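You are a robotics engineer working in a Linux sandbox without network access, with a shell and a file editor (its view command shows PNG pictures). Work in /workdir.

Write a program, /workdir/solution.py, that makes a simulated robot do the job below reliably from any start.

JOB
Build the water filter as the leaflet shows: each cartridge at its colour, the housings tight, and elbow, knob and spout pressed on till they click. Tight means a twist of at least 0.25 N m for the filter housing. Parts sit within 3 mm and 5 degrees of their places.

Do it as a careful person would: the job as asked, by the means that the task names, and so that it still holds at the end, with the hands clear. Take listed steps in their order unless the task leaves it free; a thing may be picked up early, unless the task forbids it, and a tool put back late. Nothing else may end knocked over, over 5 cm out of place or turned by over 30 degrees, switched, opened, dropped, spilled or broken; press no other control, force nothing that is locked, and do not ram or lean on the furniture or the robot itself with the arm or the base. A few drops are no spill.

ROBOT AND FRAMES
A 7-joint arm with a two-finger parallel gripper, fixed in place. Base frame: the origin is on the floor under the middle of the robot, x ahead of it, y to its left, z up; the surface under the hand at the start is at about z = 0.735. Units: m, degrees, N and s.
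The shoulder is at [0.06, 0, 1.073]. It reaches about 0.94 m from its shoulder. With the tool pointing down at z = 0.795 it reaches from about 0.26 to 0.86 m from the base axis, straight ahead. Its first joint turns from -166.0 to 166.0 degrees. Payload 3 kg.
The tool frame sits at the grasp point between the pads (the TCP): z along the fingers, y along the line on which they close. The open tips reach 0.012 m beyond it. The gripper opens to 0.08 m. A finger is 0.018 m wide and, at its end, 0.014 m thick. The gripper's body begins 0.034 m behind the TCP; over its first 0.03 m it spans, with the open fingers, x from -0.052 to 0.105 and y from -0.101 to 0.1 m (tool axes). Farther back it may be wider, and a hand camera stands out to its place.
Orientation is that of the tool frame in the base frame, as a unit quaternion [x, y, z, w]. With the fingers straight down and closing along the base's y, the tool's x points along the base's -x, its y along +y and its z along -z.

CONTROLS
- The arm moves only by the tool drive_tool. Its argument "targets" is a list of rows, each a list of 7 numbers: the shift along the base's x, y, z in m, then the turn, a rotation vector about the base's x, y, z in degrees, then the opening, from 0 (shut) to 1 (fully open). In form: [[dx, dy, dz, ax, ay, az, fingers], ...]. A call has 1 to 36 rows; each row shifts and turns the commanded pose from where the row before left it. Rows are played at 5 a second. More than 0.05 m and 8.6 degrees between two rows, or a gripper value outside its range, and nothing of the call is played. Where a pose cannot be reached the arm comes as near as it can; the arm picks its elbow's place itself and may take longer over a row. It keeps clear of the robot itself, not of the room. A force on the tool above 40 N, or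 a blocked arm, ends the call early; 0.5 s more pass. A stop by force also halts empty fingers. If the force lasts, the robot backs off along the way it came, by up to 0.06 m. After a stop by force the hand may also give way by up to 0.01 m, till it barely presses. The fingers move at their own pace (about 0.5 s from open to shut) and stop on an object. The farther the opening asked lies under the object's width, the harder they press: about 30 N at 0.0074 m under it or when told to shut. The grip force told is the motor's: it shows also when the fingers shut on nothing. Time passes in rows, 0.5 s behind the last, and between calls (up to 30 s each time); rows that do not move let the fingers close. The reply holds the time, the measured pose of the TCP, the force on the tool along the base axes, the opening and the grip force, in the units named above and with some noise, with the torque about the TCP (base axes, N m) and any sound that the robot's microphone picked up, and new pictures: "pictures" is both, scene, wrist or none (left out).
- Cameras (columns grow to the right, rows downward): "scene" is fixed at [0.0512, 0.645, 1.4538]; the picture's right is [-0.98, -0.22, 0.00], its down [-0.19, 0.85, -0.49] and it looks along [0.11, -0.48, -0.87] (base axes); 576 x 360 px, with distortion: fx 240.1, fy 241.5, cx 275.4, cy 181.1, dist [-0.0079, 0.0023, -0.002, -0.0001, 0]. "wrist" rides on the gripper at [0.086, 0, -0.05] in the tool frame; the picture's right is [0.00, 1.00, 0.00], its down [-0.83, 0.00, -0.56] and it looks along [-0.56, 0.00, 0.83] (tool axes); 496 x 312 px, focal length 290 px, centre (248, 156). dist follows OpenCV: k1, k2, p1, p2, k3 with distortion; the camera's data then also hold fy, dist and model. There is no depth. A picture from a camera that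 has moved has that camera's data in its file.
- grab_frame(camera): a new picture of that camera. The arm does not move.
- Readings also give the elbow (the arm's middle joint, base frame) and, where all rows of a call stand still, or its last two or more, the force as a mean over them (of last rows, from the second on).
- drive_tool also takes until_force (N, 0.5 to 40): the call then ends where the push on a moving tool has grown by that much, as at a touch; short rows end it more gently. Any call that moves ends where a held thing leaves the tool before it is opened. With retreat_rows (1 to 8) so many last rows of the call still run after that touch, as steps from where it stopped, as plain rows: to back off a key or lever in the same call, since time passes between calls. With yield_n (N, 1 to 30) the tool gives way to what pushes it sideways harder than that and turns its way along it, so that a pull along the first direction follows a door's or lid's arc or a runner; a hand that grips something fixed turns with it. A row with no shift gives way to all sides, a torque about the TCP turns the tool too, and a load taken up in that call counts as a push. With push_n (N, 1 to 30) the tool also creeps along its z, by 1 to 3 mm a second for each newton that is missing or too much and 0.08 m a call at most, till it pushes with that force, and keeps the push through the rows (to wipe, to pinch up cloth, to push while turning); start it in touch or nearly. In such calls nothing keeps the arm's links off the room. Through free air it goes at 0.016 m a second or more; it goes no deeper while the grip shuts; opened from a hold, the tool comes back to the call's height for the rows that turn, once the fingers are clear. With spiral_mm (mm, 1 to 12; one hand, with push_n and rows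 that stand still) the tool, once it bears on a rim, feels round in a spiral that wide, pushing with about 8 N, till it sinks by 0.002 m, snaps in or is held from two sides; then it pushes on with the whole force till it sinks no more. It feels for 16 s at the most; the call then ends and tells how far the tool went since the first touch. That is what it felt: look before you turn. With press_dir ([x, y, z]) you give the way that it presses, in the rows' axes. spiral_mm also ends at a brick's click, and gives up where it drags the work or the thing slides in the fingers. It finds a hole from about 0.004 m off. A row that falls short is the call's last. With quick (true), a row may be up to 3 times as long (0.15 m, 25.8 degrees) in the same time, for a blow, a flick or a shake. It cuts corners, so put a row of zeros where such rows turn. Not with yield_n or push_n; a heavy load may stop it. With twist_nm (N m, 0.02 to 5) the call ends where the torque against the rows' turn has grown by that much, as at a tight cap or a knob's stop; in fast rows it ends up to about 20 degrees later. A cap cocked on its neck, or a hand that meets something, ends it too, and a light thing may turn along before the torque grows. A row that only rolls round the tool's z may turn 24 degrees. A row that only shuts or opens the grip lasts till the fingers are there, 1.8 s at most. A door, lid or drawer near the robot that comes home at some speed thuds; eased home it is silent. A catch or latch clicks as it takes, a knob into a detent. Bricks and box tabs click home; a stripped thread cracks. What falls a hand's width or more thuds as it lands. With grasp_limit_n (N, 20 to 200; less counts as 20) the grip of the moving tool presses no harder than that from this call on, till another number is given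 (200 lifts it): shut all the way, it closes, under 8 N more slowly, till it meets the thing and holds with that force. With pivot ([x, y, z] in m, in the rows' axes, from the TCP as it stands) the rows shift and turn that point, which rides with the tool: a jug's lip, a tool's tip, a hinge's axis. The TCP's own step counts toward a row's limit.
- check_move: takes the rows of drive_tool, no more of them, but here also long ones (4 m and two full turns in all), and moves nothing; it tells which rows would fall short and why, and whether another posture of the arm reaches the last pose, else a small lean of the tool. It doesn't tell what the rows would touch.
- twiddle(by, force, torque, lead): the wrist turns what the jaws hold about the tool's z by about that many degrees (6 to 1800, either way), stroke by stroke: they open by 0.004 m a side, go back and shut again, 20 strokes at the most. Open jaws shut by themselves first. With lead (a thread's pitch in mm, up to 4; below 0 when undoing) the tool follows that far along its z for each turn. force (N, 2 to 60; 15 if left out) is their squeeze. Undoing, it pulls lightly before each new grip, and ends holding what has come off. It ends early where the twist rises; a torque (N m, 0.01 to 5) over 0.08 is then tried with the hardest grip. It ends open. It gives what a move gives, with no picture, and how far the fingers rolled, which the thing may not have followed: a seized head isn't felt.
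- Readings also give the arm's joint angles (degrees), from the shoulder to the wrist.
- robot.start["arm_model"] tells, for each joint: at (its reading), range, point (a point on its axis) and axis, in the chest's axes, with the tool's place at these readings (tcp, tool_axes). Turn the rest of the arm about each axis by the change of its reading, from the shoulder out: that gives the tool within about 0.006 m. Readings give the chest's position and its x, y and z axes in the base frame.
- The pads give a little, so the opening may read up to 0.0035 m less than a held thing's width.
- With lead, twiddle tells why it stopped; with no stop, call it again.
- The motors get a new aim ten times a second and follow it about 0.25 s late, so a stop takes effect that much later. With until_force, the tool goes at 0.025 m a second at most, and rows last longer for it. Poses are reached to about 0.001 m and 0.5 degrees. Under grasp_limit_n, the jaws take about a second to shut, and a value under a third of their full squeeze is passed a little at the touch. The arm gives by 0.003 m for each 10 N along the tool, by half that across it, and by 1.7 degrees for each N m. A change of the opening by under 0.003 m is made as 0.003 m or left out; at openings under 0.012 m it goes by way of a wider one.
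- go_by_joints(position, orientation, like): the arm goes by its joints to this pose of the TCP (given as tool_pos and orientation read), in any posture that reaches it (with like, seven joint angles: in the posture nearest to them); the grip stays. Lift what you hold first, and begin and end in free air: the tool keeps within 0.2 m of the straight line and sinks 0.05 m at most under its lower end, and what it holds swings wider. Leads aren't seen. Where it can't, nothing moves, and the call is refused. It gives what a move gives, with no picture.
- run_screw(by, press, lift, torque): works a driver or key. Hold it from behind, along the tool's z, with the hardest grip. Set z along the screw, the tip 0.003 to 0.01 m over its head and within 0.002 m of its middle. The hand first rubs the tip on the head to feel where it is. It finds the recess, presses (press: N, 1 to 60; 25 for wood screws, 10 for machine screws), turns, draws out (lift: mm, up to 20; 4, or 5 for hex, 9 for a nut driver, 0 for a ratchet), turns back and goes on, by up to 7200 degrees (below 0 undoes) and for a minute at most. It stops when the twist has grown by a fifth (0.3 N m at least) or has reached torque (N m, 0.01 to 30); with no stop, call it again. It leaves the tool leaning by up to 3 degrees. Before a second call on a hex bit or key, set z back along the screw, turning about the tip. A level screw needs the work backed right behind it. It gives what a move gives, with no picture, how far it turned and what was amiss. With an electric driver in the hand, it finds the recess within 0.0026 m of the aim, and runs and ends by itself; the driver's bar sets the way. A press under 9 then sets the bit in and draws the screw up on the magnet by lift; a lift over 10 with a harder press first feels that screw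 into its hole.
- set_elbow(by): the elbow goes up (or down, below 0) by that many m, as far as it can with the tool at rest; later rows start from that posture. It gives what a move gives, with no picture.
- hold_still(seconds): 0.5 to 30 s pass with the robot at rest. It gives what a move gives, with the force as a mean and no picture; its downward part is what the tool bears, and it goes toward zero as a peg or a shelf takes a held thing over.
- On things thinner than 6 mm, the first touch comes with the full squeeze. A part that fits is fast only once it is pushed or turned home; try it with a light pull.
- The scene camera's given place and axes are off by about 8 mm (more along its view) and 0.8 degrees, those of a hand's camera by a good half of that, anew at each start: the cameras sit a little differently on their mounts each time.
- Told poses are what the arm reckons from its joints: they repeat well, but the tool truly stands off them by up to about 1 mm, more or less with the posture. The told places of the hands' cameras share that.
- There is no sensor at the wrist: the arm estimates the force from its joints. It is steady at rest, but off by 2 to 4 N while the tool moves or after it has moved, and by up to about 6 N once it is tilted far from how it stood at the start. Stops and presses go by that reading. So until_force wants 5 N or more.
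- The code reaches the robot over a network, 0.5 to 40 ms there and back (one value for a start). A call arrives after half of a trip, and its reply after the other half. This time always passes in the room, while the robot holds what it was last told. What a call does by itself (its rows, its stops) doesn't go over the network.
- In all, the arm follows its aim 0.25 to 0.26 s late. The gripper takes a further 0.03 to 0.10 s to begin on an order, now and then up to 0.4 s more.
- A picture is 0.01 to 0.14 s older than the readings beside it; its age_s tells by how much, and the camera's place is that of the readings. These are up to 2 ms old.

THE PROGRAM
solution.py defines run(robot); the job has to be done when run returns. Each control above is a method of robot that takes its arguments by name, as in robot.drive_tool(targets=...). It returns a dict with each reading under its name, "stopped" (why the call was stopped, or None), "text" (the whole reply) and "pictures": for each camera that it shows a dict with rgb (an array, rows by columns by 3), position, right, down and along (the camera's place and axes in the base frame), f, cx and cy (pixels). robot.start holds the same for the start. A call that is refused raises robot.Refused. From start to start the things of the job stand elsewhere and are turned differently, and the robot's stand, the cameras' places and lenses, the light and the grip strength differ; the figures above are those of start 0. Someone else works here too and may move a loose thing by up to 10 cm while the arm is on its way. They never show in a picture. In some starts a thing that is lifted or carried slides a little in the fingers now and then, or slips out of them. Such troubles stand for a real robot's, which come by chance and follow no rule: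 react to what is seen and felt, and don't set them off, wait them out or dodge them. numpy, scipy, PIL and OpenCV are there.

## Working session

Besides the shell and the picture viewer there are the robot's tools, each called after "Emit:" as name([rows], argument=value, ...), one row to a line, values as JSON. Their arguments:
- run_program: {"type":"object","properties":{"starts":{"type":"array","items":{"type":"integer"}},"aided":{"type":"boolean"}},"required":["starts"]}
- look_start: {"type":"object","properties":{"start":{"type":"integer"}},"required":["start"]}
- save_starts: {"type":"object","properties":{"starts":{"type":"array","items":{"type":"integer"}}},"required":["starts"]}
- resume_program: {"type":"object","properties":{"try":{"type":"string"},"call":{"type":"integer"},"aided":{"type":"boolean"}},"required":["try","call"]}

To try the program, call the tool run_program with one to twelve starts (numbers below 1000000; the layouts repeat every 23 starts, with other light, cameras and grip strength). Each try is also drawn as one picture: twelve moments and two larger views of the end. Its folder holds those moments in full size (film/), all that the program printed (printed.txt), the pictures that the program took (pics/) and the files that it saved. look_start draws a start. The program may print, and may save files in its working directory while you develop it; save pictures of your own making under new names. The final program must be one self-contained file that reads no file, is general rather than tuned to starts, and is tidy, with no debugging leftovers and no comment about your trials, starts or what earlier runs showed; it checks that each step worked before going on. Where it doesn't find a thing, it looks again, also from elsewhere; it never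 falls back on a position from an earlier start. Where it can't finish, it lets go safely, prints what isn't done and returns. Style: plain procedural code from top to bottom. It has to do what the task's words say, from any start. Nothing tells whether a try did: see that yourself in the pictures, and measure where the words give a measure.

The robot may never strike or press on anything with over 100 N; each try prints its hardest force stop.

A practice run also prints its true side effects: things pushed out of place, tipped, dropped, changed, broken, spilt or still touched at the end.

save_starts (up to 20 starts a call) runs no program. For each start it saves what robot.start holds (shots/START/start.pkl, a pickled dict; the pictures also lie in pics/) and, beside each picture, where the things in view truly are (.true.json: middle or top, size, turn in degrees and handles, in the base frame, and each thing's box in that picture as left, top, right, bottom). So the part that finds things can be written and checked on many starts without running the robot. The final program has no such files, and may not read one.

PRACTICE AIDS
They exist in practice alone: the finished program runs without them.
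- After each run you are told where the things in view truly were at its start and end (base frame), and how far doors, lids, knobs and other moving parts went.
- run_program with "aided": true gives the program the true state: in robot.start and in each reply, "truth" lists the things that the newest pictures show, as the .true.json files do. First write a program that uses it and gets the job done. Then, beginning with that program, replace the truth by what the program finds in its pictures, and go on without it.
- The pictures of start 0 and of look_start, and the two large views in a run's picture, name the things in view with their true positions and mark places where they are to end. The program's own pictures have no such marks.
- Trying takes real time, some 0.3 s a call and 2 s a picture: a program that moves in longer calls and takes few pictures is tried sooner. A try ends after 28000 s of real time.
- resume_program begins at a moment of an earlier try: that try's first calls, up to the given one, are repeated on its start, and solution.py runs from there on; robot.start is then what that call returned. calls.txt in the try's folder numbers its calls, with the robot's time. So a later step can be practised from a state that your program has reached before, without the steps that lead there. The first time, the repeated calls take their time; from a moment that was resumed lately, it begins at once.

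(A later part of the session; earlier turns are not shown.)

```bash
cd /workdir && cat src/40_motion.py src/50_pictures.py
```

```text
# ---------------------------------------------------------------------------- moving


def tool_pose(job):
    pose = shift(*(1000 * np.array(job['reply']['tool_pos'])))
    pose[:3, :3] = Rotation.from_quat(job['reply']['orientation']).as_matrix()
    return pose


def separation(poses, pose):
    """How far poses lie from another, with a degree counting as two millimetres."""
    turns = Rotation.from_matrix(poses[..., :3, :3] @ pose[:3, :3].T).magnitude()
    return np.hypot(np.linalg.norm(poses[..., :3, 3] - pose[:3, 3], axis=-1), 2 * np.degrees(turns))


def follow_aim(job, steps):
    """Keeps count of the commanded pose, from which the next rows will start."""
    aims, stopped, tool = job['aim'][None], job['reply']['stopped'], tool_pose(job)
    for move, rotation in steps:
        shares = np.linspace(0.05, 1, 20)[:, None]
        row = turn(*(shares * rotation).T) @ aims[-1]
        row[:, :3, 3] = aims[-1, :3, 3] + shares * move
        aims = np.vstack([aims, row])
    job['aim'] = aims[np.argmin(separation(aims, tool)) if stopped else -1]
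    if separation(job['aim'], tool) > 5 or 'measured' in (stopped or ''):
        job['aim'] = tool


def drive(job, steps, **options):
    """Plays steps of (shift, turn) with the present opening; tells why the arm stopped early, if it did."""
    for batch in [steps[first:first + 36] for first in range(0, len(steps), 36)]:
        rows = [[*map(float, move / 1000), *map(float, rotation), job['opening'] / 80] for move, rotation in batch]
        job['reply'] = job['robot'].drive_tool(targets=rows, **options)
        job['sounds'] += str(job['reply'].get('heard') or '')
        follow_aim(job, batch)
        if job['held']:
            job['held']['pose'] = tool_pose(job) @ job['grip']
        if job['reply']['stopped']:
            break
    return job['reply']['stopped']


def pause(job, rows=1, **options):
    return drive(job, [(np.zeros(3), np.zeros(3))] * rows, **options)


def set_opening(job, opening):
    """Moves the fingers and tells how far apart they have come to rest."""
    job['opening'] = float(np.clip(opening, 0, 80))
    pause(job)
    return 1000 * job['reply']['gripper_width']


def shut(job):
    """Shuts the fingers, once more if a jolt halts them, and tells how far apart they have come to rest."""
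    for _ in range(3):
        width = set_opening(job, 0)
        if not job['reply']['stopped']:
            break
    return width


def trust_readings(job, share):
    """In free air, draws the count of the commanded pose a share of the way to the measured one."""
    move, rotation = step_between(job['aim'], tool_pose(job))
    place = job['aim'][:3, 3] + share * move
    job['aim'] = turn(*share * rotation) @ job['aim']
    job['aim'][:3, 3] = place


def move_straight(job, goal, pace=30.0, **options):
    move, rotation = step_between(job['aim'], goal)
    count = int(max(np.ceil(np.linalg.norm(move) / pace), np.ceil(np.linalg.norm(rotation) / 7), 1))
    stopped = drive(job, [(move / count, rotation / count)] * count, **options)
    trust_readings(job, 0 if stopped else 0.4)
    return stopped


def rise(job, height, **options):
    return move_straight(job, shift(z=height) @ job['aim'], 12, **options)


def polar_lengths(corners):
    """Lengths of the legs between rows of polar values, with turns counted as lengths too."""
    return np.abs(np.diff(corners, axis=0) / [np.degrees(1 / corners[:, 1].max()), 1, 1, 0.3, 0.25, 0.25]).max(1)


def route(job, goal):
    """Tool poses that lead to a goal over everything in between, with a held part kept low; None if there is no room."""
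    solids, points = obstacles(job), hand_points(job)
    ends = np.array([polar(job['aim']), polar(goal)])
    line = np.linspace(*ends, int(polar_lengths(ends * [1, 1, 0, 1, 1, 1])[0] / 12) + 2)
    line[1:-1, 2] = ends[:, 2].min() if job['held'] else ends[:, 2].max()
    plan, spare = carry(from_polar(line), points[::7])[..., :2], clearance(from_polar(ends), solids, points) - 2
    wanted = np.minimum(*[spare[end] + 0.3 * np.linalg.norm(plan - plan[end], axis=2).max(1) for end in (0, -1)])
    for _ in range(24):
        tight = clearance(drawn_in(line), solids, points) < np.minimum(wanted, 22)
        if not tight[1:-1].any():
            break
        line[1:-1, 2] += 15 * tight[1:-1] * (line[1:-1, 2] < 1180)
        line[:, 2] = np.minimum(np.maximum.accumulate(line[:, 2]), np.maximum.accumulate(line[::-1, 2])[::-1])
    line[:, 2] = maximum_filter1d(line[:, 2], 3)
    corners = np.vstack([ends[0], line, ends[1]])
    marks = np.r_[0, np.cumsum(polar_lengths(corners) + 1e-6)]
    samples = np.linspace(0, marks[-1], int(marks[-1] / 5) + 2)
    path = drawn_in(np.stack([np.interp(samples, marks, column) for column in corners.T], 1))
    path[[0, -1]] = job['aim'], goal
    return path if clearance(path, solids, points).min() >= min(*spare, 3) else None


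def steps_along(path, pace):
    """Cuts a path into rows that start and end gently."""
    moves = np.linalg.norm(np.diff(path[:, :3, 3], axis=0), axis=1)
    turns = Rotation.from_matrix(path[1:, :3, :3] @ path[:-1, :3, :3].transpose(0, 2, 1)).magnitude()
    marks = np.r_[0, np.cumsum(np.maximum(moves / pace, np.degrees(turns) / 6) + 1e-9)]
    sizes = np.r_[0.5, np.ones(int(marks[-1])), 0.5]
    picks = np.searchsorted(marks, np.cumsum(sizes)[:-1] / sizes.sum() * marks[-1])
    poses = path[np.r_[0, picks, len(path) - 1]]
    return [step_between(a, b) for a, b in zip(poses, poses[1:])]


def hand_points(job):
    """Points, in the tool's frame, on the hand and on what it holds."""
    points = [BODY_POINTS, finger_points(1000 * job['reply']['gripper_width'])]
    if job['held']:
        points.append(carry(job['grip'], points_on(job['held']['kind'])))
    return np.vstack(points)


def lost_hold(job):
    """Whether the part that was held has left the fingers."""
    return bool(job['held']) and 1000 * job['reply']['gripper_width'] < 0.35 * job['gripped']


def travel(job, goal):
    """Takes the tool and what it holds to a pose in free air; tells whether it got there."""
    for _ in range(3):
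        path = route(job, goal)
        if path is None:
            print('!! travel: no route', SPY.n)  # DEBUG
            return False
        stopped = drive(job, steps_along(path, 24 if job['held'] else 38))
        if lost_hold(job):
            return False
        if 'force' in (stopped or ''):
            print('!! travel: bumped', SPY.n, stopped[:70])  # DEBUG
            rise(job, 25, until_force=15)
            return False
        arrived = separation(tool_pose(job), goal) < 3
        trust_readings(job, 0.75 if arrived else 1)
        if arrived and not stopped:
            return True
    return separation(tool_pose(job), goal) < 5

# ---------------------------------------------------------------------------- pictures


FINGER_EDGES = np.array([[(9, side * 49.1, z), (0, 0, 1)] for side in (-1, 1) for z in range(-4, 8)] +
                        [[(9, side * y, 9), (0, 1, 0)] for side in (-1, 1) for y in np.arange(41, 47, 0.5)],
                        float).transpose(1, 0, 2)


def read_picture(reply):
    """The wrist picture of a reply, the tool's pose, and a mask of the pixels that the fingers leave free."""
    picture = reply['pictures']['wrist']
    axes = np.eye(4)
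    axes[:3, :3] = Rotation.from_matrix(np.array([picture[axis] for axis in ('right', 'down', 'along')]).T).as_matrix()
    tool = axes @ inverse(CAMERA_MOUNT)
    tool[:3, 3] = 1000 * np.array(reply['tool_pos'])
    rgb = np.asarray(picture['rgb'], np.float32) / 255
    view = {'rgb': rgb, 'tool': tool, 'focal': picture['f'], 'centre': np.array([picture['cx'], picture['cy']]) - 0.5,
            'free': np.ones(rgb.shape[:2], np.float32)}
    for side in (-1, 1):
        corners = box_points((-12, 12), side * (500 * reply['gripper_width'] + np.array([-5, 24])), (-20, 14))
        paint(view['free'], project(view, CAMERA_MOUNT, corners), 0)
    return view


def paint(image, pixels, value):
    cv2.fillConvexPoly(image, cv2.convexHull(np.round(np.clip(pixels, -2e4, 2e4)).astype(np.int32)), value)


def camera_of(job, view):
    return view['tool'] @ job['mount']


def project(view, camera, points):
    local = (points - camera[:3, 3]) @ camera[:3, :3]
    return local[..., :2] / np.maximum(local[..., 2:], 1.0) * view['focal'] + view['centre']


def sample(image, pixels):
    """Values of an image between its pixels; zero outside it."""
    flat = pixels.reshape(-1, 2)
    rows = np.resize(flat, (len(flat) // 1000 + 1, 1000, 2)).astype(np.float32)
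    values = cv2.remap(image, rows, None, cv2.INTER_LINEAR).reshape((-1,) + image.shape[2:])
    return values[:len(flat)].reshape(pixels.shape[:-1] + image.shape[2:])


def slab_span(origin, directions, half):
    directions = np.where(np.abs(directions) < 1e-9, 1e-9, directions)
    a, b = (-half - origin) / directions, (half - origin) / directions
    return np.minimum(a, b), np.maximum(a, b)


def round_span(origin, directions, radius):
    a, b = np.sum(directions ** 2, 1) + 1e-12, directions @ origin
    square = b * b - a * (origin @ origin - radius ** 2)
    root = np.sqrt(np.maximum(square, 0))
    return np.where(square > 0, (-b - root) / a, np.inf), np.where(square > 0, (-b + root) / a, -np.inf)


def hidden(eye, points, solids, swell):
    """Which points lie behind one of the solids, each taken larger by swell."""
    behind = np.zeros(len(points), bool)
    for solid in solids:
        origin = (eye - solid['pose'][:3, 3]) @ solid['pose'][:3, :3]
        directions = (points - eye) @ solid['pose'][:3, :3]
        half = np.array(solid['half']) + swell - solid.get('rounding', 0) / 3
        if len(half) == 3:
            enter, leave = slab_span(origin, directions, half)
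            enter, leave = enter.max(1), leave.min(1)
        else:
            enter, leave = slab_span(origin[2], directions[:, 2], half[1])
            first, last = round_span(origin[:2], directions[:, :2], half[0])
            enter, leave = np.maximum(enter, first), np.minimum(leave, last)
            if solid['bore']:
                first, last = round_span(origin[:2], directions[:, :2], solid['bore'] - swell)
                enter = np.where((first <= enter) & (last > enter), last, enter)
        behind |= (enter < leave) & (enter < 1) & (leave > 0)
    return behind


def outline(solid, eye):
    """Points on the edges that a solid shows to an eye, and the way in which each edge runs."""
    eye = carry(inverse(solid['pose']), eye)
    points, runs = [np.zeros((0, 3))], [np.zeros((0, 3))]
    if len(solid['half']) == 3:
        rounding, axes = solid['rounding'], np.eye(3)
        half = np.array(solid['half']) - rounding
        for k, a, b in zip(*grid(range(3), (-1, 1), (-1, 1))):
            faces = np.array([a * axes[k - 1], b * axes[k - 2]])
            corner = faces.sum(0) * half
            if half[k] > 8 and np.prod(faces @ (eye - corner) - rounding) < 0:
                out = unit(np.cross(axes[k], eye - corner))
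                along = np.linspace(-0.92, 0.92, int(half[k] / 5) + 2)[:, None] * half[k] * axes[k]
                points.append(corner + rounding * out * np.sign(out @ faces.sum(0)) + along)
                runs.append(np.tile(axes[k], (len(along), 1)))
    else:
        radius, half = solid['half']
        if 'sides' in solid['edges'] and np.hypot(*eye[:2]) > 1.5 * radius:
            heights = np.linspace(-0.8, 0.8, int(half / 2) + 2) * half
            for sign in (-1, 1):
                angle = np.arctan2(eye[1], eye[0]) + sign * np.arccos(radius / np.hypot(*eye[:2]))
                points.append([radius * np.cos(angle), radius * np.sin(angle), 0] + heights[:, None] * UP)
                runs.append(np.tile(UP, (len(heights), 1)))
        for name, height in (('foot', -half), ('top', half)):
            for rim in (radius, solid['bore'])[:1 + ('bore' in solid['edges'])] * (name in solid['edges']):
                angle = np.linspace(0, 2 * np.pi, int(rim) + 14, endpoint=False)
                points.append(np.c_[rim * np.cos(angle), rim * np.sin(angle), np.full(len(angle), height)])
                runs.append(np.c_[-np.sin(angle), np.cos(angle), 0 * angle])
    return carry(solid['pose'], np.vstack(points)), np.vstack(runs) @ solid['pose'][:3, :3].T


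def visible_outline(thing, others, view, camera):
    own = solids_of([thing])
    points, runs = map(np.vstack, zip(*[outline(solid, camera[:3, 3]) for solid in own]))
    pixels = project(view, camera, points)
    inside = (np.abs(pixels - view['centre']) < view['centre'] - 4).all(1) & (sample(view['free'], pixels) > 0.99)
    points, runs = points[inside], runs[inside]
    if len(points):
        covers = [solid for solid in others if gaps(points[0] + np.linspace(0, 1, 8)[:, None] * (camera[:3, 3] - points[0]),
                                                    [solid]).min() < np.ptp(points, axis=0).sum() + 40]
        clear = ~hidden(camera[:3, 3], points, own, -0.3) & ~hidden(camera[:3, 3], points, covers, 1.0)
        points, runs = points[clear], runs[clear]
    return points, runs


def find_edges(view, camera, points, runs, window):
    """Offset in pixels from each model edge to the picture's edge near it, its weight, and its gradient in space."""
    pixels = project(view, camera, points)
    normals = unit(project(view, camera, points + 0.1 * runs) - pixels)[:, ::-1] * [1, -1]
    offsets = np.arange(-window - 1, window + 1.01, 0.25)
    profile = sample(view['rgb'], pixels[:, None] + offsets[:, None] * normals[:, None])
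    slope = np.linalg.norm(profile[:, 6:] - profile[:, :-6], axis=2)
    offsets = offsets[3:-3]
    peaks = (slope[:, 1:-1] >= slope[:, :-2]) & (slope[:, 1:-1] >= slope[:, 2:])
    best = np.argmax(peaks * slope[:, 1:-1] * np.exp(-0.5 * (offsets[1:-1] / window) ** 2), 1) + 1
    rows = np.arange(len(points))
    strength = slope[rows, best] * peaks[rows, best - 1]
    crest = np.maximum(slope - 0.7 * slope[rows, best, None], 0) * (np.abs(offsets - offsets[best, None]) < 1.1) + 1e-9
    local = (points - camera[:3, 3]) @ camera[:3, :3]
    gradient = np.c_[normals, -np.sum(normals * local[:, :2], 1) / local[:, 2]] * view['focal'] / local[:, 2:]
    return crest @ offsets / crest.sum(1), np.clip((strength - 0.025) / 0.08, 0, 1), gradient @ camera[:3, :3].T


def leverage(frame, points, gradient):
    """How far edges move in the picture for a shift along, and a turn about, each axis of a frame."""
    turning = np.radians(np.cross(points - frame[:3, 3], gradient))
    return np.c_[gradient @ frame[:3, :3], turning @ frame[:3, :3]]


def nudge(values):
    return shift(*values[:3]) @ turn(*values[3:])


def fit(job, views, things, leeway, windows=(5, 3, 2, 1.5, 1.5), frames=None, fingers=None):
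    """Moves things till their outlines lie on the pictures' edges.

    leeway tells how far each is expected to shift along and turn about the axes of its frame.
    Given a picture of the open fingers, it also moves the camera on its mount.
    Returns for each thing the share of its visible outline that has found an edge.
    """
    frames = frames or [shift(*solids_of([thing])[0]['pose'][:3, 3]) for thing in things]
    starts, mount = [thing['pose'] for thing in things], job['mount']
    mount_leeway = [1e-4] * 6 if fingers is None else [5, 5, 5, 0.6, 0.6, 0.6]
    stiffness = 1 / np.r_[np.tile(leeway, len(things)), mount_leeway] ** 2
    values = np.zeros(len(stiffness))
    for window in windows:
        blocks, owners = [], []
        for index, thing in enumerate(things):
            others = solids_of([other for other in things_but(job, thing, job['held']) if other['kind'] != 'board'])
            for view in views:
                camera = camera_of(job, view)
                points, runs = visible_outline(thing, others, view, camera)
                if len(points) > 5:
                    offset, weight, gradient = find_edges(view, camera, points, runs, window)
                    rows = np.zeros((len(points), len(values)))
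                    rows[:, 6 * index:6 * index + 6] = leverage(frames[index] @ shift(*values[6 * index:][:3]), points, gradient)
                    rows[:, -6:] = -leverage(camera, points, gradient)
                    blocks.append(np.c_[rows, offset, weight])
                    owners += [index] * len(points)
        if not blocks:
            return [0.0] * len(things)
        if fingers is not None and window <= 5:
            offset, weight, gradient = find_edges(fingers, job['mount'], *FINGER_EDGES, window)
            blocks.append(np.c_[np.zeros((len(offset), len(values) - 6)), -leverage(job['mount'], FINGER_EDGES[0], gradient),
                                offset, 4 * weight])
            owners += [-1] * len(offset)
        table = np.vstack(blocks)
        rows, offset, weight = table[:, :-2], table[:, -2], table[:, -1]
        step = np.zeros(len(values))
        for _ in range(8):
            trust = weight / (1 + ((offset - rows @ step) / (window / 3)) ** 2)
            step = np.linalg.solve(rows.T * trust @ rows + np.diag(stiffness), rows.T @ (trust * offset) - stiffness * values)
        values += step
        job['mount'] = mount @ nudge(values[-6:])
        for index, thing in enumerate(things):
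            thing['pose'] = frames[index] @ nudge(values[6 * index:][:6]) @ inverse(frames[index]) @ starts[index]
    found = (np.abs(offset - rows @ step) < 0.9) & (weight > 0.2)
    return [found[np.array(owners) == index].sum() / max(owners.count(index), 20) for index in range(len(things))]
```

```bash
cd /workdir && cat src/60_finding.py src/65_looking.py
```

```text
# ---------------------------------------------------------------------------- finding things


def ramp(values, zero, one):
    return np.clip((values - zero) / (one - zero), 0, 1).astype(np.float32)


def measure_light(job, views):
    """Takes the colour of white and the warmth of the wood from the pictures."""
    pixels = np.vstack([view['rgb'][::3, ::3][view['free'][::3, ::3] > 0] for view in views])
    darkest = pixels.min(1)
    white = np.median(pixels[darkest >= np.percentile(darkest, 95)], 0)
    job['balance'] = (white.mean() / white).astype(np.float32)
    pixels = pixels * job['balance'] + 0.03
    warmth = np.log(pixels[:, 0] / pixels[:, 2])
    job['warmth'] = np.median(warmth[warmth > 0.3])


def colour_maps(job, view):
    """For each colour, how well each pixel of a picture matches it."""
    if 'colours' not in view:
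        red, green, blue = cv2.split(cv2.GaussianBlur(view['rgb'], (0, 0), 0.7) * job['balance'] + np.float32(0.03))
        warmth, light = np.log(red / blue) / job['warmth'], (red + green + blue) / 3
        yellow = (green - blue) / np.maximum(red - blue, 0.02)
        neutral = ramp(warmth, 0.5, 0.25) * ramp(warmth, -0.9, -0.55)
        wood = ramp(warmth, 0.15, 0.35)
        slope = np.hypot(*[cv2.Sobel(np.log(light), cv2.CV_32F, k, 1 - k) / 8 for k in (0, 1)])
        busy = ramp(cv2.GaussianBlur(slope, (0, 0), 1.2), 0.025, 0.09)
        pale = ramp(cv2.GaussianBlur(ramp(warmth, 0.6, 0.3), (0, 0), 1), 0, 0.5)
        maps = {
            'white': neutral * ramp(light, 0.35, 0.55), 'grey': neutral * ramp(light, 0.18, 0.3),
            'black': ramp(warmth, 0.7, 0.4) * ramp(warmth, -1.2, -0.8) * ramp(light, 0.38, 0.26),
            'clear': ramp(warmth, 0.5, 0.25), 'blue': ramp(warmth, -0.45, -0.9),
            'orange': ramp(warmth, 1.3, 1.6) * ramp(red - blue, 0.2, 0.35),
            'pine': wood * ramp(yellow, 0.45, 0.53), 'walnut': wood * ramp(yellow, 0.53, 0.45),
            'chrome': busy, 'gleam': busy * (0.2 + 0.8 * pale)}
        view['colours'] = {colour: match.astype(np.float16) for colour, match in maps.items()}
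    return view['colours']


def shown_as(colour, pose):
    """Chrome mirrors the room while it stands, and the white ceiling once it lies."""
    return 'gleam' if colour == 'chrome' and pose[2, 2] < 0.9 else colour


def silhouette(job, view, solid, swell):
    """Mask of the pixels that a solid, taken larger by swell, covers in a picture."""
    camera, mask = camera_of(job, view), np.zeros_like(view['free'])
    half = np.array(solid['half']) + swell
    if len(half) == 3:
        corners = box_points(*[np.linspace(-h, h, 5) for h in half])
    else:
        angle, height = grid(np.radians(np.arange(0, 360, 30)), (-half[1], half[1]))
        corners = np.c_[half[0] * np.cos(angle), half[0] * np.sin(angle), height]
    corners = carry(solid['pose'], corners)
    ahead = (corners - camera[:3, 3]) @ camera[:3, 2] > 5
    if ahead.any():
        paint(mask, project(view, camera, corners[ahead]), 1)
    return mask


def unexplained(job, view, known):
    """Mask of the pixels that neither the fingers nor the known things account for."""
    mask = view['free'].copy()
    for solid in solids_of([thing for thing in known if thing['kind'] != 'board']):
        plain = solid['colour'] in ('white', 'black', 'blue', 'orange', 'pine')
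        mask *= 1 - silhouette(job, view, solid, 3) * (colour_maps(job, view)[solid['colour']] if plain else 1)
    return mask


def belief(job, views, masks, colour, points):
    """How far the pictures agree that there is this colour at the points."""
    total, seen = 0.1, 0.5
    for view, mask in zip(views, masks):
        pair = sample(cv2.merge([colour_maps(job, view)[colour] * mask, mask]), project(view, camera_of(job, view), points))
        total, seen = total + pair[..., 0], seen + pair[..., 1]
    return total / seen


def skin(piece, swell):
    """Points on the walls of a piece that is taken larger or smaller by swell."""
    if len(piece['half']) == 3:
        x, y, z = piece['half']
        points = box_points(np.linspace(-1, 1, 9) * (x + swell), np.linspace(-1, 1, 7) * (y + swell), (-1, 0, 1))
        return carry(piece['pose'], points[points[:, 2] == 0] + UP * z / 2)
    radius, half = piece['half']
    if piece['bore'] > 0.7 * radius and half < 5:
        rings = [(radius + swell, 0), (piece['bore'] - swell, 0)] if swell > 0 else [((radius + piece['bore']) / 2, 0)]
    else:
        ends = max(half + min(swell, 0), 0)
        rings = [(max(radius + swell, 0), z) for z in np.linspace(-ends, ends, int(half / 12) + 2)]
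        rings += [(radius / 2, side * (half + swell)) for side in (-1, 1) if swell > 0]
    angle = np.linspace(0, 2 * np.pi, 4 + 2 * int(radius / 6), endpoint=False)
    return carry(piece['pose'], np.vstack([np.c_[r * np.cos(angle), r * np.sin(angle), z + 0 * angle] for r, z in rings]))


def probes(thing, margin):
    """For each telling colour of a thing: points that should show it, and points around it that should not."""
    shape, found = thing['shape'], []
    for colour in ('white', 'blue') if thing['kind'] == 'base' else dict.fromkeys(piece['colour'] for piece in shape):
        pieces = [piece for piece in shape if piece['colour'] == colour]
        inner = np.vstack([skin(piece, -0.7 * margin) for piece in pieces])
        outer = np.vstack([skin(piece, margin) for piece in pieces])
        outer = outer[gaps(outer, shape if colour == 'clear' else pieces) > 0.8 * margin]
        found.append((colour, inner, outer, 1.0 if len(inner) > 25 or len(shape) == 1 else 0.4))
    return found


def likeness(job, views, masks, thing, poses, margin, quick=False):
    """How much the pictures look as if a thing had each of the poses, from zero to one."""
    scores, weights = [], []
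    for colour, inner, outer, weight in probes(thing, margin):
        colour = shown_as(colour, poses[0])
        if quick:
            inner, outer = inner[::len(inner) // 5 + 1], outer[::len(outer) // 5 + 1]
        scores.append(belief(job, views, masks, colour, carry(poses, inner)).mean(1) -
                      0.7 * belief(job, views, masks, colour, carry(poses, outer)).mean(1))
        weights.append(weight)
    return np.average(scores, 0, weights)


def ground_height(job, places):
    """Height of what a thing at each of the places would rest on."""
    height = np.full(len(places), TABLE)
    for thing in job['things']:
        if thing['kind'] in ('board', 'rest', 'base', 'stand'):
            slab = solids_of([thing])[0]
            local = (places[:, :2] - slab['pose'][:2, 3]) @ slab['pose'][:2, :2]
            over = (np.abs(local) < slab['half'][:2]).all(1)
            height[over] = np.maximum(height[over], slab['pose'][2, 3] + slab['half'][2])
    return height


def points_on(kind):
    return np.vstack([skin(piece, 0) for piece in SHAPES[kind]])


def on_ground(kind, poses):
    """Poses of a part, moved up or down till it just touches level ground at the origin."""
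    return shift(z=-carry(poses, points_on(kind))[..., 2].min(-1)) @ poses


def tipped(kind, tilt, spins=(0,)):
    """Poses of a part that is spun about its axis and tipped over in any direction, with its middle over the origin."""
    yaw, spin = grid(np.arange(0, 360, 10 if len(spins) == 1 else 20), spins)
    return on_ground(kind, turn(z=yaw) @ turn(y=tilt) @ turn(z=spin) @ shift(z=-LENGTHS[kind] / 2))


def resting_ways(kind):
    """The ways in which a thing can rest, likeliest first, each as poses on level ground around the origin."""
    yaws = turn(z=np.arange(0, 360, 10))
    if kind not in LENGTHS:
        return [turn(z=np.arange(0, 360, 4))]
    if kind == 'seal':
        leaning = yaws[::2, None] @ turn(y=[-12, -21, -35, -50, -65, -80]) @ shift(SHAPES[kind][0]['half'][0])
        return [shift(z=[0]), shift(z=[BOSS_TOP - SLAB]), leaning.reshape(-1, 4, 4)]
    if kind == 'spout':
        return [tipped(kind, FLAT_TILTS[kind], [spin]) for spin in (2.3, 177.7)]
    lying, upturned = tipped(kind, 90), yaws @ shift(z=LENGTHS[kind]) @ turn(x=180)
    if kind == 'elbow':
        return [yaws, tipped(kind, 90, [-100]), tipped(kind, 90, [100]), lying, tipped(kind, 54, [180]), upturned]
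    return [yaws[:1], lying[:18] if kind in CARTRIDGES else lying] + [upturned[:1]] * (kind == 'knob')


def propped_ways(kind):
    """Further ways, in which a part that has fallen may lean on something."""
    if kind not in LENGTHS or kind == 'seal':
        return []
    tilts = (30, 55, 75) if kind in CARTRIDGES else (30, 55, 75, 88, 102, 125, 150)
    return [tipped(kind, tilt, np.arange(0, 360, 36) if kind in KEYED else [0]) for tilt in tilts]


def upright(thing):
    return abs(thing['pose'][2, 2]) > np.cos(np.radians(2))


def rests_level(thing):
    """Whether a thing is taken to rest flat on the ground, so that only its place and heading have to be found."""
    flat = abs(angle_between(thing['pose'][:3, 2], UP) - FLAT_TILTS.get(thing['kind'], np.inf)) < 0.1
    return flat or upright(thing) and thing['kind'] != 'spout'


def refit(job, views, thing, windows=(4, 3, 2, 1.5)):
    """Fits a thing's pose to the pictures and tells how well its outline matches."""
    level = rests_level(thing)
    height = 0.3 if thing['kind'] in LENGTHS else 0.01
    edges = fit(job, views, [thing], [4, 4, height, 0.01, 0.01, 5] if level else [4, 4, 4, 4, 4, 6], windows)[0]
    if not level:
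        ground = ground_height(job, carry(thing['pose'], skin(thing['shape'][0], 0))).min()
        thing['pose'] = shift(z=np.clip(ground - heights_of(thing)[0], 0, 1.5)) @ thing['pose']
    return edges


def polish(thing, merit, spread, frame, count=150):
    """Tries ever smaller changes of a thing's pose, along the axes of a frame, and keeps those of most merit."""
    random = np.random.default_rng(0)
    for scale in (1, 0.7, 0.5, 0.3, 0.15):
        changes = np.vstack([np.zeros(6), scale * random.normal(size=(count, 6)) * spread])
        poses = frame @ shift(*changes[:, :3].T) @ turn(*changes[:, 3:].T) @ inverse(frame) @ thing['pose']
        thing['pose'] = poses[np.argmax(merit(poses))]


def edge_merit(job, views, thing):
    """A measure, for poses near a held thing's own, of how much of its outline lies on edges in all the pictures."""
    view, camera = views[-1], camera_of(job, views[-1])
    points, runs = visible_outline(thing, [], view, camera)
    normals = unit(project(view, camera, points + 0.1 * runs) - project(view, camera, points))[:, ::-1] * [1, -1]
    points = carry(inverse(thing['pose']), points)
    smooth = [cv2.GaussianBlur(other['rgb'], (0, 0), 1.5) for other in views]
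    slopes = [[cv2.Sobel(rgb, cv2.CV_32F, 1 - k, k) / 8 * view['free'][..., None] for k in (0, 1)] for rgb in smooth]

    def merit(poses):
        pixels = project(view, camera, carry(poses, points))
        across = [sum(sample(slope[k], pixels) * normals[:, k, None] for k in (0, 1)) for slope in slopes]
        return np.tanh(np.linalg.norm(across, axis=-1).min(0) / 0.05).sum(1) / max(len(points), 20)
    return merit


def promising(job, views, masks, kind, ways, places):
    """Those of the places at which the pictures show a thing's colour."""
    if kind == 'board':
        return places
    core = [(0, 0, CORE_HEIGHTS.get(kind, 16))]
    if kind == 'seal' and len(ways) == 1:
        core = carry(ways[0], skin(SHAPES[kind][0], -5))
    elif kind != 'seal' and ways[0, 2, 2] < 0.99:
        core = carry(ways[0], [UP * LENGTHS[kind] / 2])
    colour = shown_as(SHAPES[kind][kind == 'housing']['colour'], ways[0])
    hint = in_batches(lambda some: belief(job, views, masks, colour, some[:, None] + core).mean(1), places, 20000)
    return places[np.argsort(-hint)[:np.clip(np.sum(hint > 0.5), 1000 if kind == 'base' else 50, 1500)]]


def best_of(job, views, masks, model, ways, places, margin):
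    """The thing like a model that matches the pictures best, of those that rest in these ways at these places."""
    merit = partial(likeness, job, views, masks, model, margin=margin)
    poses = (shift(*promising(job, views, masks, model['kind'], ways, places).T)[:, None] @ ways).reshape(-1, 4, 4)
    poses = poses[np.argsort(-in_batches(partial(merit, quick=True), poses, 20000))[:800]]
    thing = dict(model, pose=poses[np.argmax(merit(poses))])
    spread = [margin / 2, margin / 2, 0, 0, 0, 3] if rests_level(thing) else [2, 2, 2, 3, 3, 4]
    polish(thing, merit, spread, shift(*middle_of(thing)))
    if model['kind'] == 'spout' and not rests_level(thing):
        poses = (thing['pose'] @ shift(z=np.arange(-30, 31, 5))[:, None] @ SPINS).reshape(-1, 4, 4)
        thing['pose'] = poses[np.argmax(merit(poses))]
        polish(thing, merit, spread, shift(*middle_of(thing)))
    edges = refit(job, views, thing, (margin, 0.7 * margin, 3, 2, 1.5))
    return dict(thing, score=edges * merit(thing['pose'][None])[0])


def search(job, views, model, centre, radius):
    """The likeliest thing like a model within a radius that isn't known yet, with a score up to one."""
    kind, masks = model['kind'], [unexplained(job, view, things_but(job, job['held'])) for view in views]
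    margin = {'board': 14, 'base': 10}.get(kind, 5)
    span = np.arange(-radius, radius, 0.8 * margin)
    places = np.stack(grid(centre[0] + span, centre[1] + span, [0]), 1)
    places = places[(np.hypot(*(places - centre)[:, :2].T) < radius) & (np.hypot(*(places - SHOULDER)[:, :2].T) < 1100)]
    places[:, 2] = BOARD if kind in ('board', 'base') else ground_height(job, places)
    if kind == 'stand' and (places[:, 2] > TABLE).any():
        places = places[places[:, 2] > TABLE]
    found = [best_of(job, views, masks, model, ways, places, margin) for ways in resting_ways(kind)]
    if kind == 'spout' or max(thing['score'] for thing in found) < GOOD_SCORE:
        places = np.vstack([places, places[places[:, 2] > BOARD] * [1, 1, 0] + BOARD * UP])
        propped = [best_of(job, views, masks, model, ways, places, margin) for ways in propped_ways(kind)]
        found += [dict(thing, score=thing['score'] - 0.03) for thing in propped]
    return max(found, key=lambda thing: thing['score'] + 0.03 * (thing is found[0]))


def search_spout(job, views, stand):
    """The spout as it sits on its stand."""
    thing, masks = new_thing('spout'), [unexplained(job, view, things_but(job, stand)) for view in views]
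    merit = partial(likeness, job, views, masks, thing, margin=6)
    yaw, lean = grid(np.arange(0, 360, 4), (0, 3, 6))
    poses = stand['pose'] @ shift(z=13.5) @ turn(z=yaw) @ turn(x=lean)
    thing['pose'] = poses[np.argmax(merit(poses))]
    polish(thing, merit, [0.3, 0.3, 0, 1.2, 1.2, 3], stand['pose'] @ shift(z=22))
    edges = fit(job, views, [thing], [0.5, 0.5, 0.8, 2, 2, 3], (4, 3, 2, 1.5))[0]
    return dict(thing, score=edges * merit(thing['pose'][None])[0])


# ---------------------------------------------------------------------------- looking

GOOD_SCORE = 0.27
SURVEY_VIEWS = ((-330, -60, -45, 60, 400), (-330, -60, 45, 60, 400), (-100, -80, 90, 70, 380), (-60, -60, 0, 80, 350),
                (0, -40, -60, 55, 330), (100, -80, -75, 70, 380), (340, -80, -45, 60, 400), (340, -80, 45, 60, 400),
                (100, -60, 30, 45, 380))


def take_picture(job):
    pause(job, pictures='wrist')
    return read_picture(job['reply'])


def past_held(job, view):
    """A picture with the held part blanked out."""
    masks = [1 - silhouette(job, view, solid, 4) for solid in solids_of([job['held']] if job['held'] else [])]
    return dict(view, free=np.prod([view['free']] + masks, 0))


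def viewpoints(target, distance):
    """Tool poses within easy reach that aim the camera at a target, with the yaw, pitch and distance of each."""
    yaw, pitch, scale = grid(np.arange(-90, 181, 15), np.arange(35, 91, 5), (0.85, 1, 1.15, 1.3))
    tools = turn(z=heading(target - SHOULDER) + yaw) @ turn(y=pitch - CAMERA_PITCH) @ DOWN
    cameras = tools @ CAMERA_MOUNT
    tools[:, :3, 3] = target - distance * scale[:, None] * cameras[:, :3, 2] - cameras[:, :3, 3]
    easy = strain(tools) < 0.8
    return tools[easy], yaw[easy], pitch[easy], scale[easy]


def look_from_above(job, target, yaw, pitch, distance):
    """A list with one picture of a place, taken from well above everything; empty if the arm can't get there."""
    tools, yaws, pitches, scales = viewpoints(target, distance)
    costs = np.abs(yaws - yaw) / 30 + np.abs(pitches - pitch) / 15 + 3 * np.abs(scales - 1)
    for tool in [tools[k] for k in np.argsort(costs) if tools[k, 2, 3] > 970][:2]:
        if travel(job, tool):
            return [past_held(job, take_picture(job))]
    return []


def observe(job, thing, distance, count, target=None):
    """Pictures of a thing, or of one place on it, from several sides on which nothing hides it."""
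    target = middle_of(thing) if target is None else target
    tools, _, pitches, scales = viewpoints(target, distance)
    if len(tools):
        free = clearance(tools, obstacles(job), hand_points(job)) > 30
        tools, pitches, scales = tools[free], pitches[free], scales[free]
    eyes = (tools @ CAMERA_MOUNT)[:, :3, 3]
    marks = target + np.array([(0, 0, 0), (12, 0, 5), (-12, 0, 5), (0, 12, 5), (0, -12, 5)])
    rays = marks[:, None] + np.linspace(0.06, 0.8, 16)[:, None] * (eyes[:, None] - marks)[:, :, None]
    costs = 5 * (gaps(rays, obstacles(job, thing)).min(2) < 2).mean(1) + np.abs(pitches - 50) / 40 + 2 * scales + strain(tools)
    views = []
    for _ in range(count + 2):
        if len(views) < count and len(tools):
            here = tool_pose(job)
            best = np.argmin(costs + np.abs(posture(tools)['roll'] - posture(here)['roll']) / 200)
            costs += 3 * ramp(angle_between(eyes - target, eyes[best] - target), 60, 0)
            if travel(job, tools[best]):
                views.append(past_held(job, take_picture(job)))
    return views


def first_of(job, kind):
    return next(thing for thing in job['things'] if thing['kind'] == kind)


def facing_away(pose):
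    """A pose, turned round if need be so that its y leads away from the robot."""
    return pose @ turn(z=180) if carry(inverse(pose), SHOULDER)[1] > 0 else pose


def survey(job):
    """Finds the base, sets the camera's place on the hand right by it, and then finds everything else."""
    for bearings in ((-40, 10, 60), (35, -15, -65)):
        targets = [carry(shift(SHOULDER[0]) @ turn(z=bearing), (680, 0, TABLE)) for bearing in bearings]
        views = [view for target in targets for view in look_from_above(job, target, 0, 60, 580)]
        if not views:
            continue
        measure_light(job, views)
        base = search(job, views, new_thing('base'), np.array([500, 100, 0]), 700)
        for x, y, *view in SURVEY_VIEWS:
            views += look_from_above(job, carry(facing_away(base['pose']), (x, y, 0)), *view)
        measure_light(job, views)
        base = search(job, views, base, base['pose'][:3, 3], 130)
        fingers = dict(views[0], rgb=np.median([view['rgb'] for view in views], 0).astype(np.float32))
        if fit(job, views, [base], [10, 10, 5, 0.02, 0.02, 3], (12, 9, 7, 5, 3, 2, 1.5), fingers=fingers)[0] > 0.5:
            break
        job['mount'] = CAMERA_MOUNT
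    else:
        return False
    job.update(base=base, things=[base], survey=views)
    board = search(job, views, new_thing('board'), base['pose'][:3, 3], 130)
    board['pose'] = facing_away(board['pose'])
    job['things'] += [board, new_thing('leaflet', board['pose'])]
    for kind in ('stand', 'rest', *['seal'] * 3, *['housing'] * 3, 'carbon', 'mineral', 'sediment', 'knob', 'elbow'):
        job['things'].append(search(job, views, new_thing(kind), base['pose'][:3, 3], 620))
    job['things'].append(search_spout(job, views, first_of(job, 'stand')))
    sharp = [thing for thing in job['things'] if thing['kind'] in ('seal', 'knob', *CARTRIDGES)
             and upright(thing) and thing['score'] > GOOD_SCORE]
    fit(job, views, [base] + sharp, [4, 4, 0.3, 0.01, 0.01, 3], (3, 2, 1.5), fingers=fingers)
    for thing in job['things']:
        if thing['kind'] in LENGTHS and thing['score'] < 0.2:
            locate(job, thing)
    return True


def rate(job, views, thing):
    """How well a thing, where it is thought to be, matches the pictures."""
    masks = [unexplained(job, view, things_but(job, thing, job['held'])) for view in views]
    edges = fit(job, views, [thing], [0.01] * 6, (1.5,))[0]
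    return edges * likeness(job, views, masks, thing, thing['pose'][None], 5)[0]


def try_pose(job, views, thing, pose, windows=(6, 4, 3, 2, 1.5)):
    """A copy of a thing, fitted to the pictures from a pose on, with its score."""
    trial = dict(thing, pose=pose)
    edges = refit(job, views, trial, windows)
    return dict(trial, score=rate(job, views, trial) + 0.15 * ramp(edges, 0.65, 0.8))


def hole_shown(job, views, face):
    """How plainly pictures show a dark hole in the middle of the face under a pose; below zero if they show none."""
    rings, total = carry(face, np.multiply.outer((1.5, 8), SPINS[::4, :3, 0])), 0.0
    for view in views:
        camera = camera_of(job, view)
        inner, outer = sample(view['rgb'], project(view, camera, rings)).mean((1, 2)) + 0.02
        facing = unit(face[:3, 3] - camera[:3, 3]) @ face[:3, 2]
        total += ramp(facing, 0.15, 0.5) * np.clip(np.log(outer / inner) - 0.15, -0.15, 0.3)
    return total


def right_way_round(job, views, knob):
    """A knob's pose, or the reverse one, whichever has the hole at its foot; its outline is the same in both."""
    reverse = knob['pose'] @ shift(z=17) @ turn(x=180)
    foot, top = [hole_shown(job, views, face) for face in (knob['pose'], reverse)]
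    print('   hole', round(float(foot), 2), round(float(top), 2), knob['pose'][:3, 2])  # DEBUG
    return reverse if top > foot else knob['pose']


def find_again(job, views, thing, radius):
    """Updates a thing's pose and score from new pictures, if they show it within a radius of its last place."""
    others = dict(job, things=things_but(job, thing))
    found = search(others, views, thing, middle_of(thing), radius)
    options = [found, try_pose(others, views, thing, thing['pose'])]
    if thing['kind'] == 'spout':
        options.append(search_spout(others, views, first_of(job, 'stand')))
    if thing['kind'] == 'base':
        reverse = angle_between(found['pose'][:3, 0], thing['pose'][:3, 0]) > 90
        options[0] = try_pose(others, views, thing, found['pose'] @ turn(z=180 * reverse), (12, 9, 6, 4, 3, 2, 1.5))
    best = max(options, key=lambda option: option['score'])
    print('   find_again', thing['kind'], radius, [round(float(o['score']), 2) for o in options], 'moved', middle_of(best) - middle_of(thing))  # DEBUG
    if best['score'] < GOOD_SCORE * (0.6 if thing['kind'] in ('spout', 'base') else 1):
        return False
    thing.update(pose=right_way_round(job, views, best) if thing['kind'] == 'knob' else best['pose'], score=best['score'])
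    return True


def locate(job, thing):
    """Looks closely at a thing; where it isn't found, looks around it and then over the whole table."""
    distance = {'housing': 270, 'spout': 300, 'base': 380, **dict.fromkeys(CARTRIDGES, 250)}.get(thing['kind'], 200)
    support = {'seal': 'rest', 'spout': 'stand'}.get(thing['kind'])
    for wide in (0, 1, 2, None):
        before, views = middle_of(thing), observe(job, thing, distance, 3)
        if find_again(job, views, thing, 60):
            if support:
                refit(job, views, first_of(job, support))
            if np.linalg.norm(middle_of(thing) - before) < 45:
                return True
        elif wide is not None:
            around = np.r_[before[:2], BOARD]
            if wide == 0:
                places = [(around, yaw, 65, 430) for yaw in (-60, 0, 60)]
            else:
                places = [(carry(facing_away(job['base']['pose']), (x, y - 70 * wide + 70, 0)), yaw * (3 - 2 * wide), pitch, far + 60)
                          for x, y, yaw, pitch, far in SURVEY_VIEWS]
            views = [view for place in places for view in look_from_above(job, *place)]
            if support:
                find_again(job, views, first_of(job, support), 130)
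            find_again(job, views, thing, (220, 700, 900)[wide])
    return False
```

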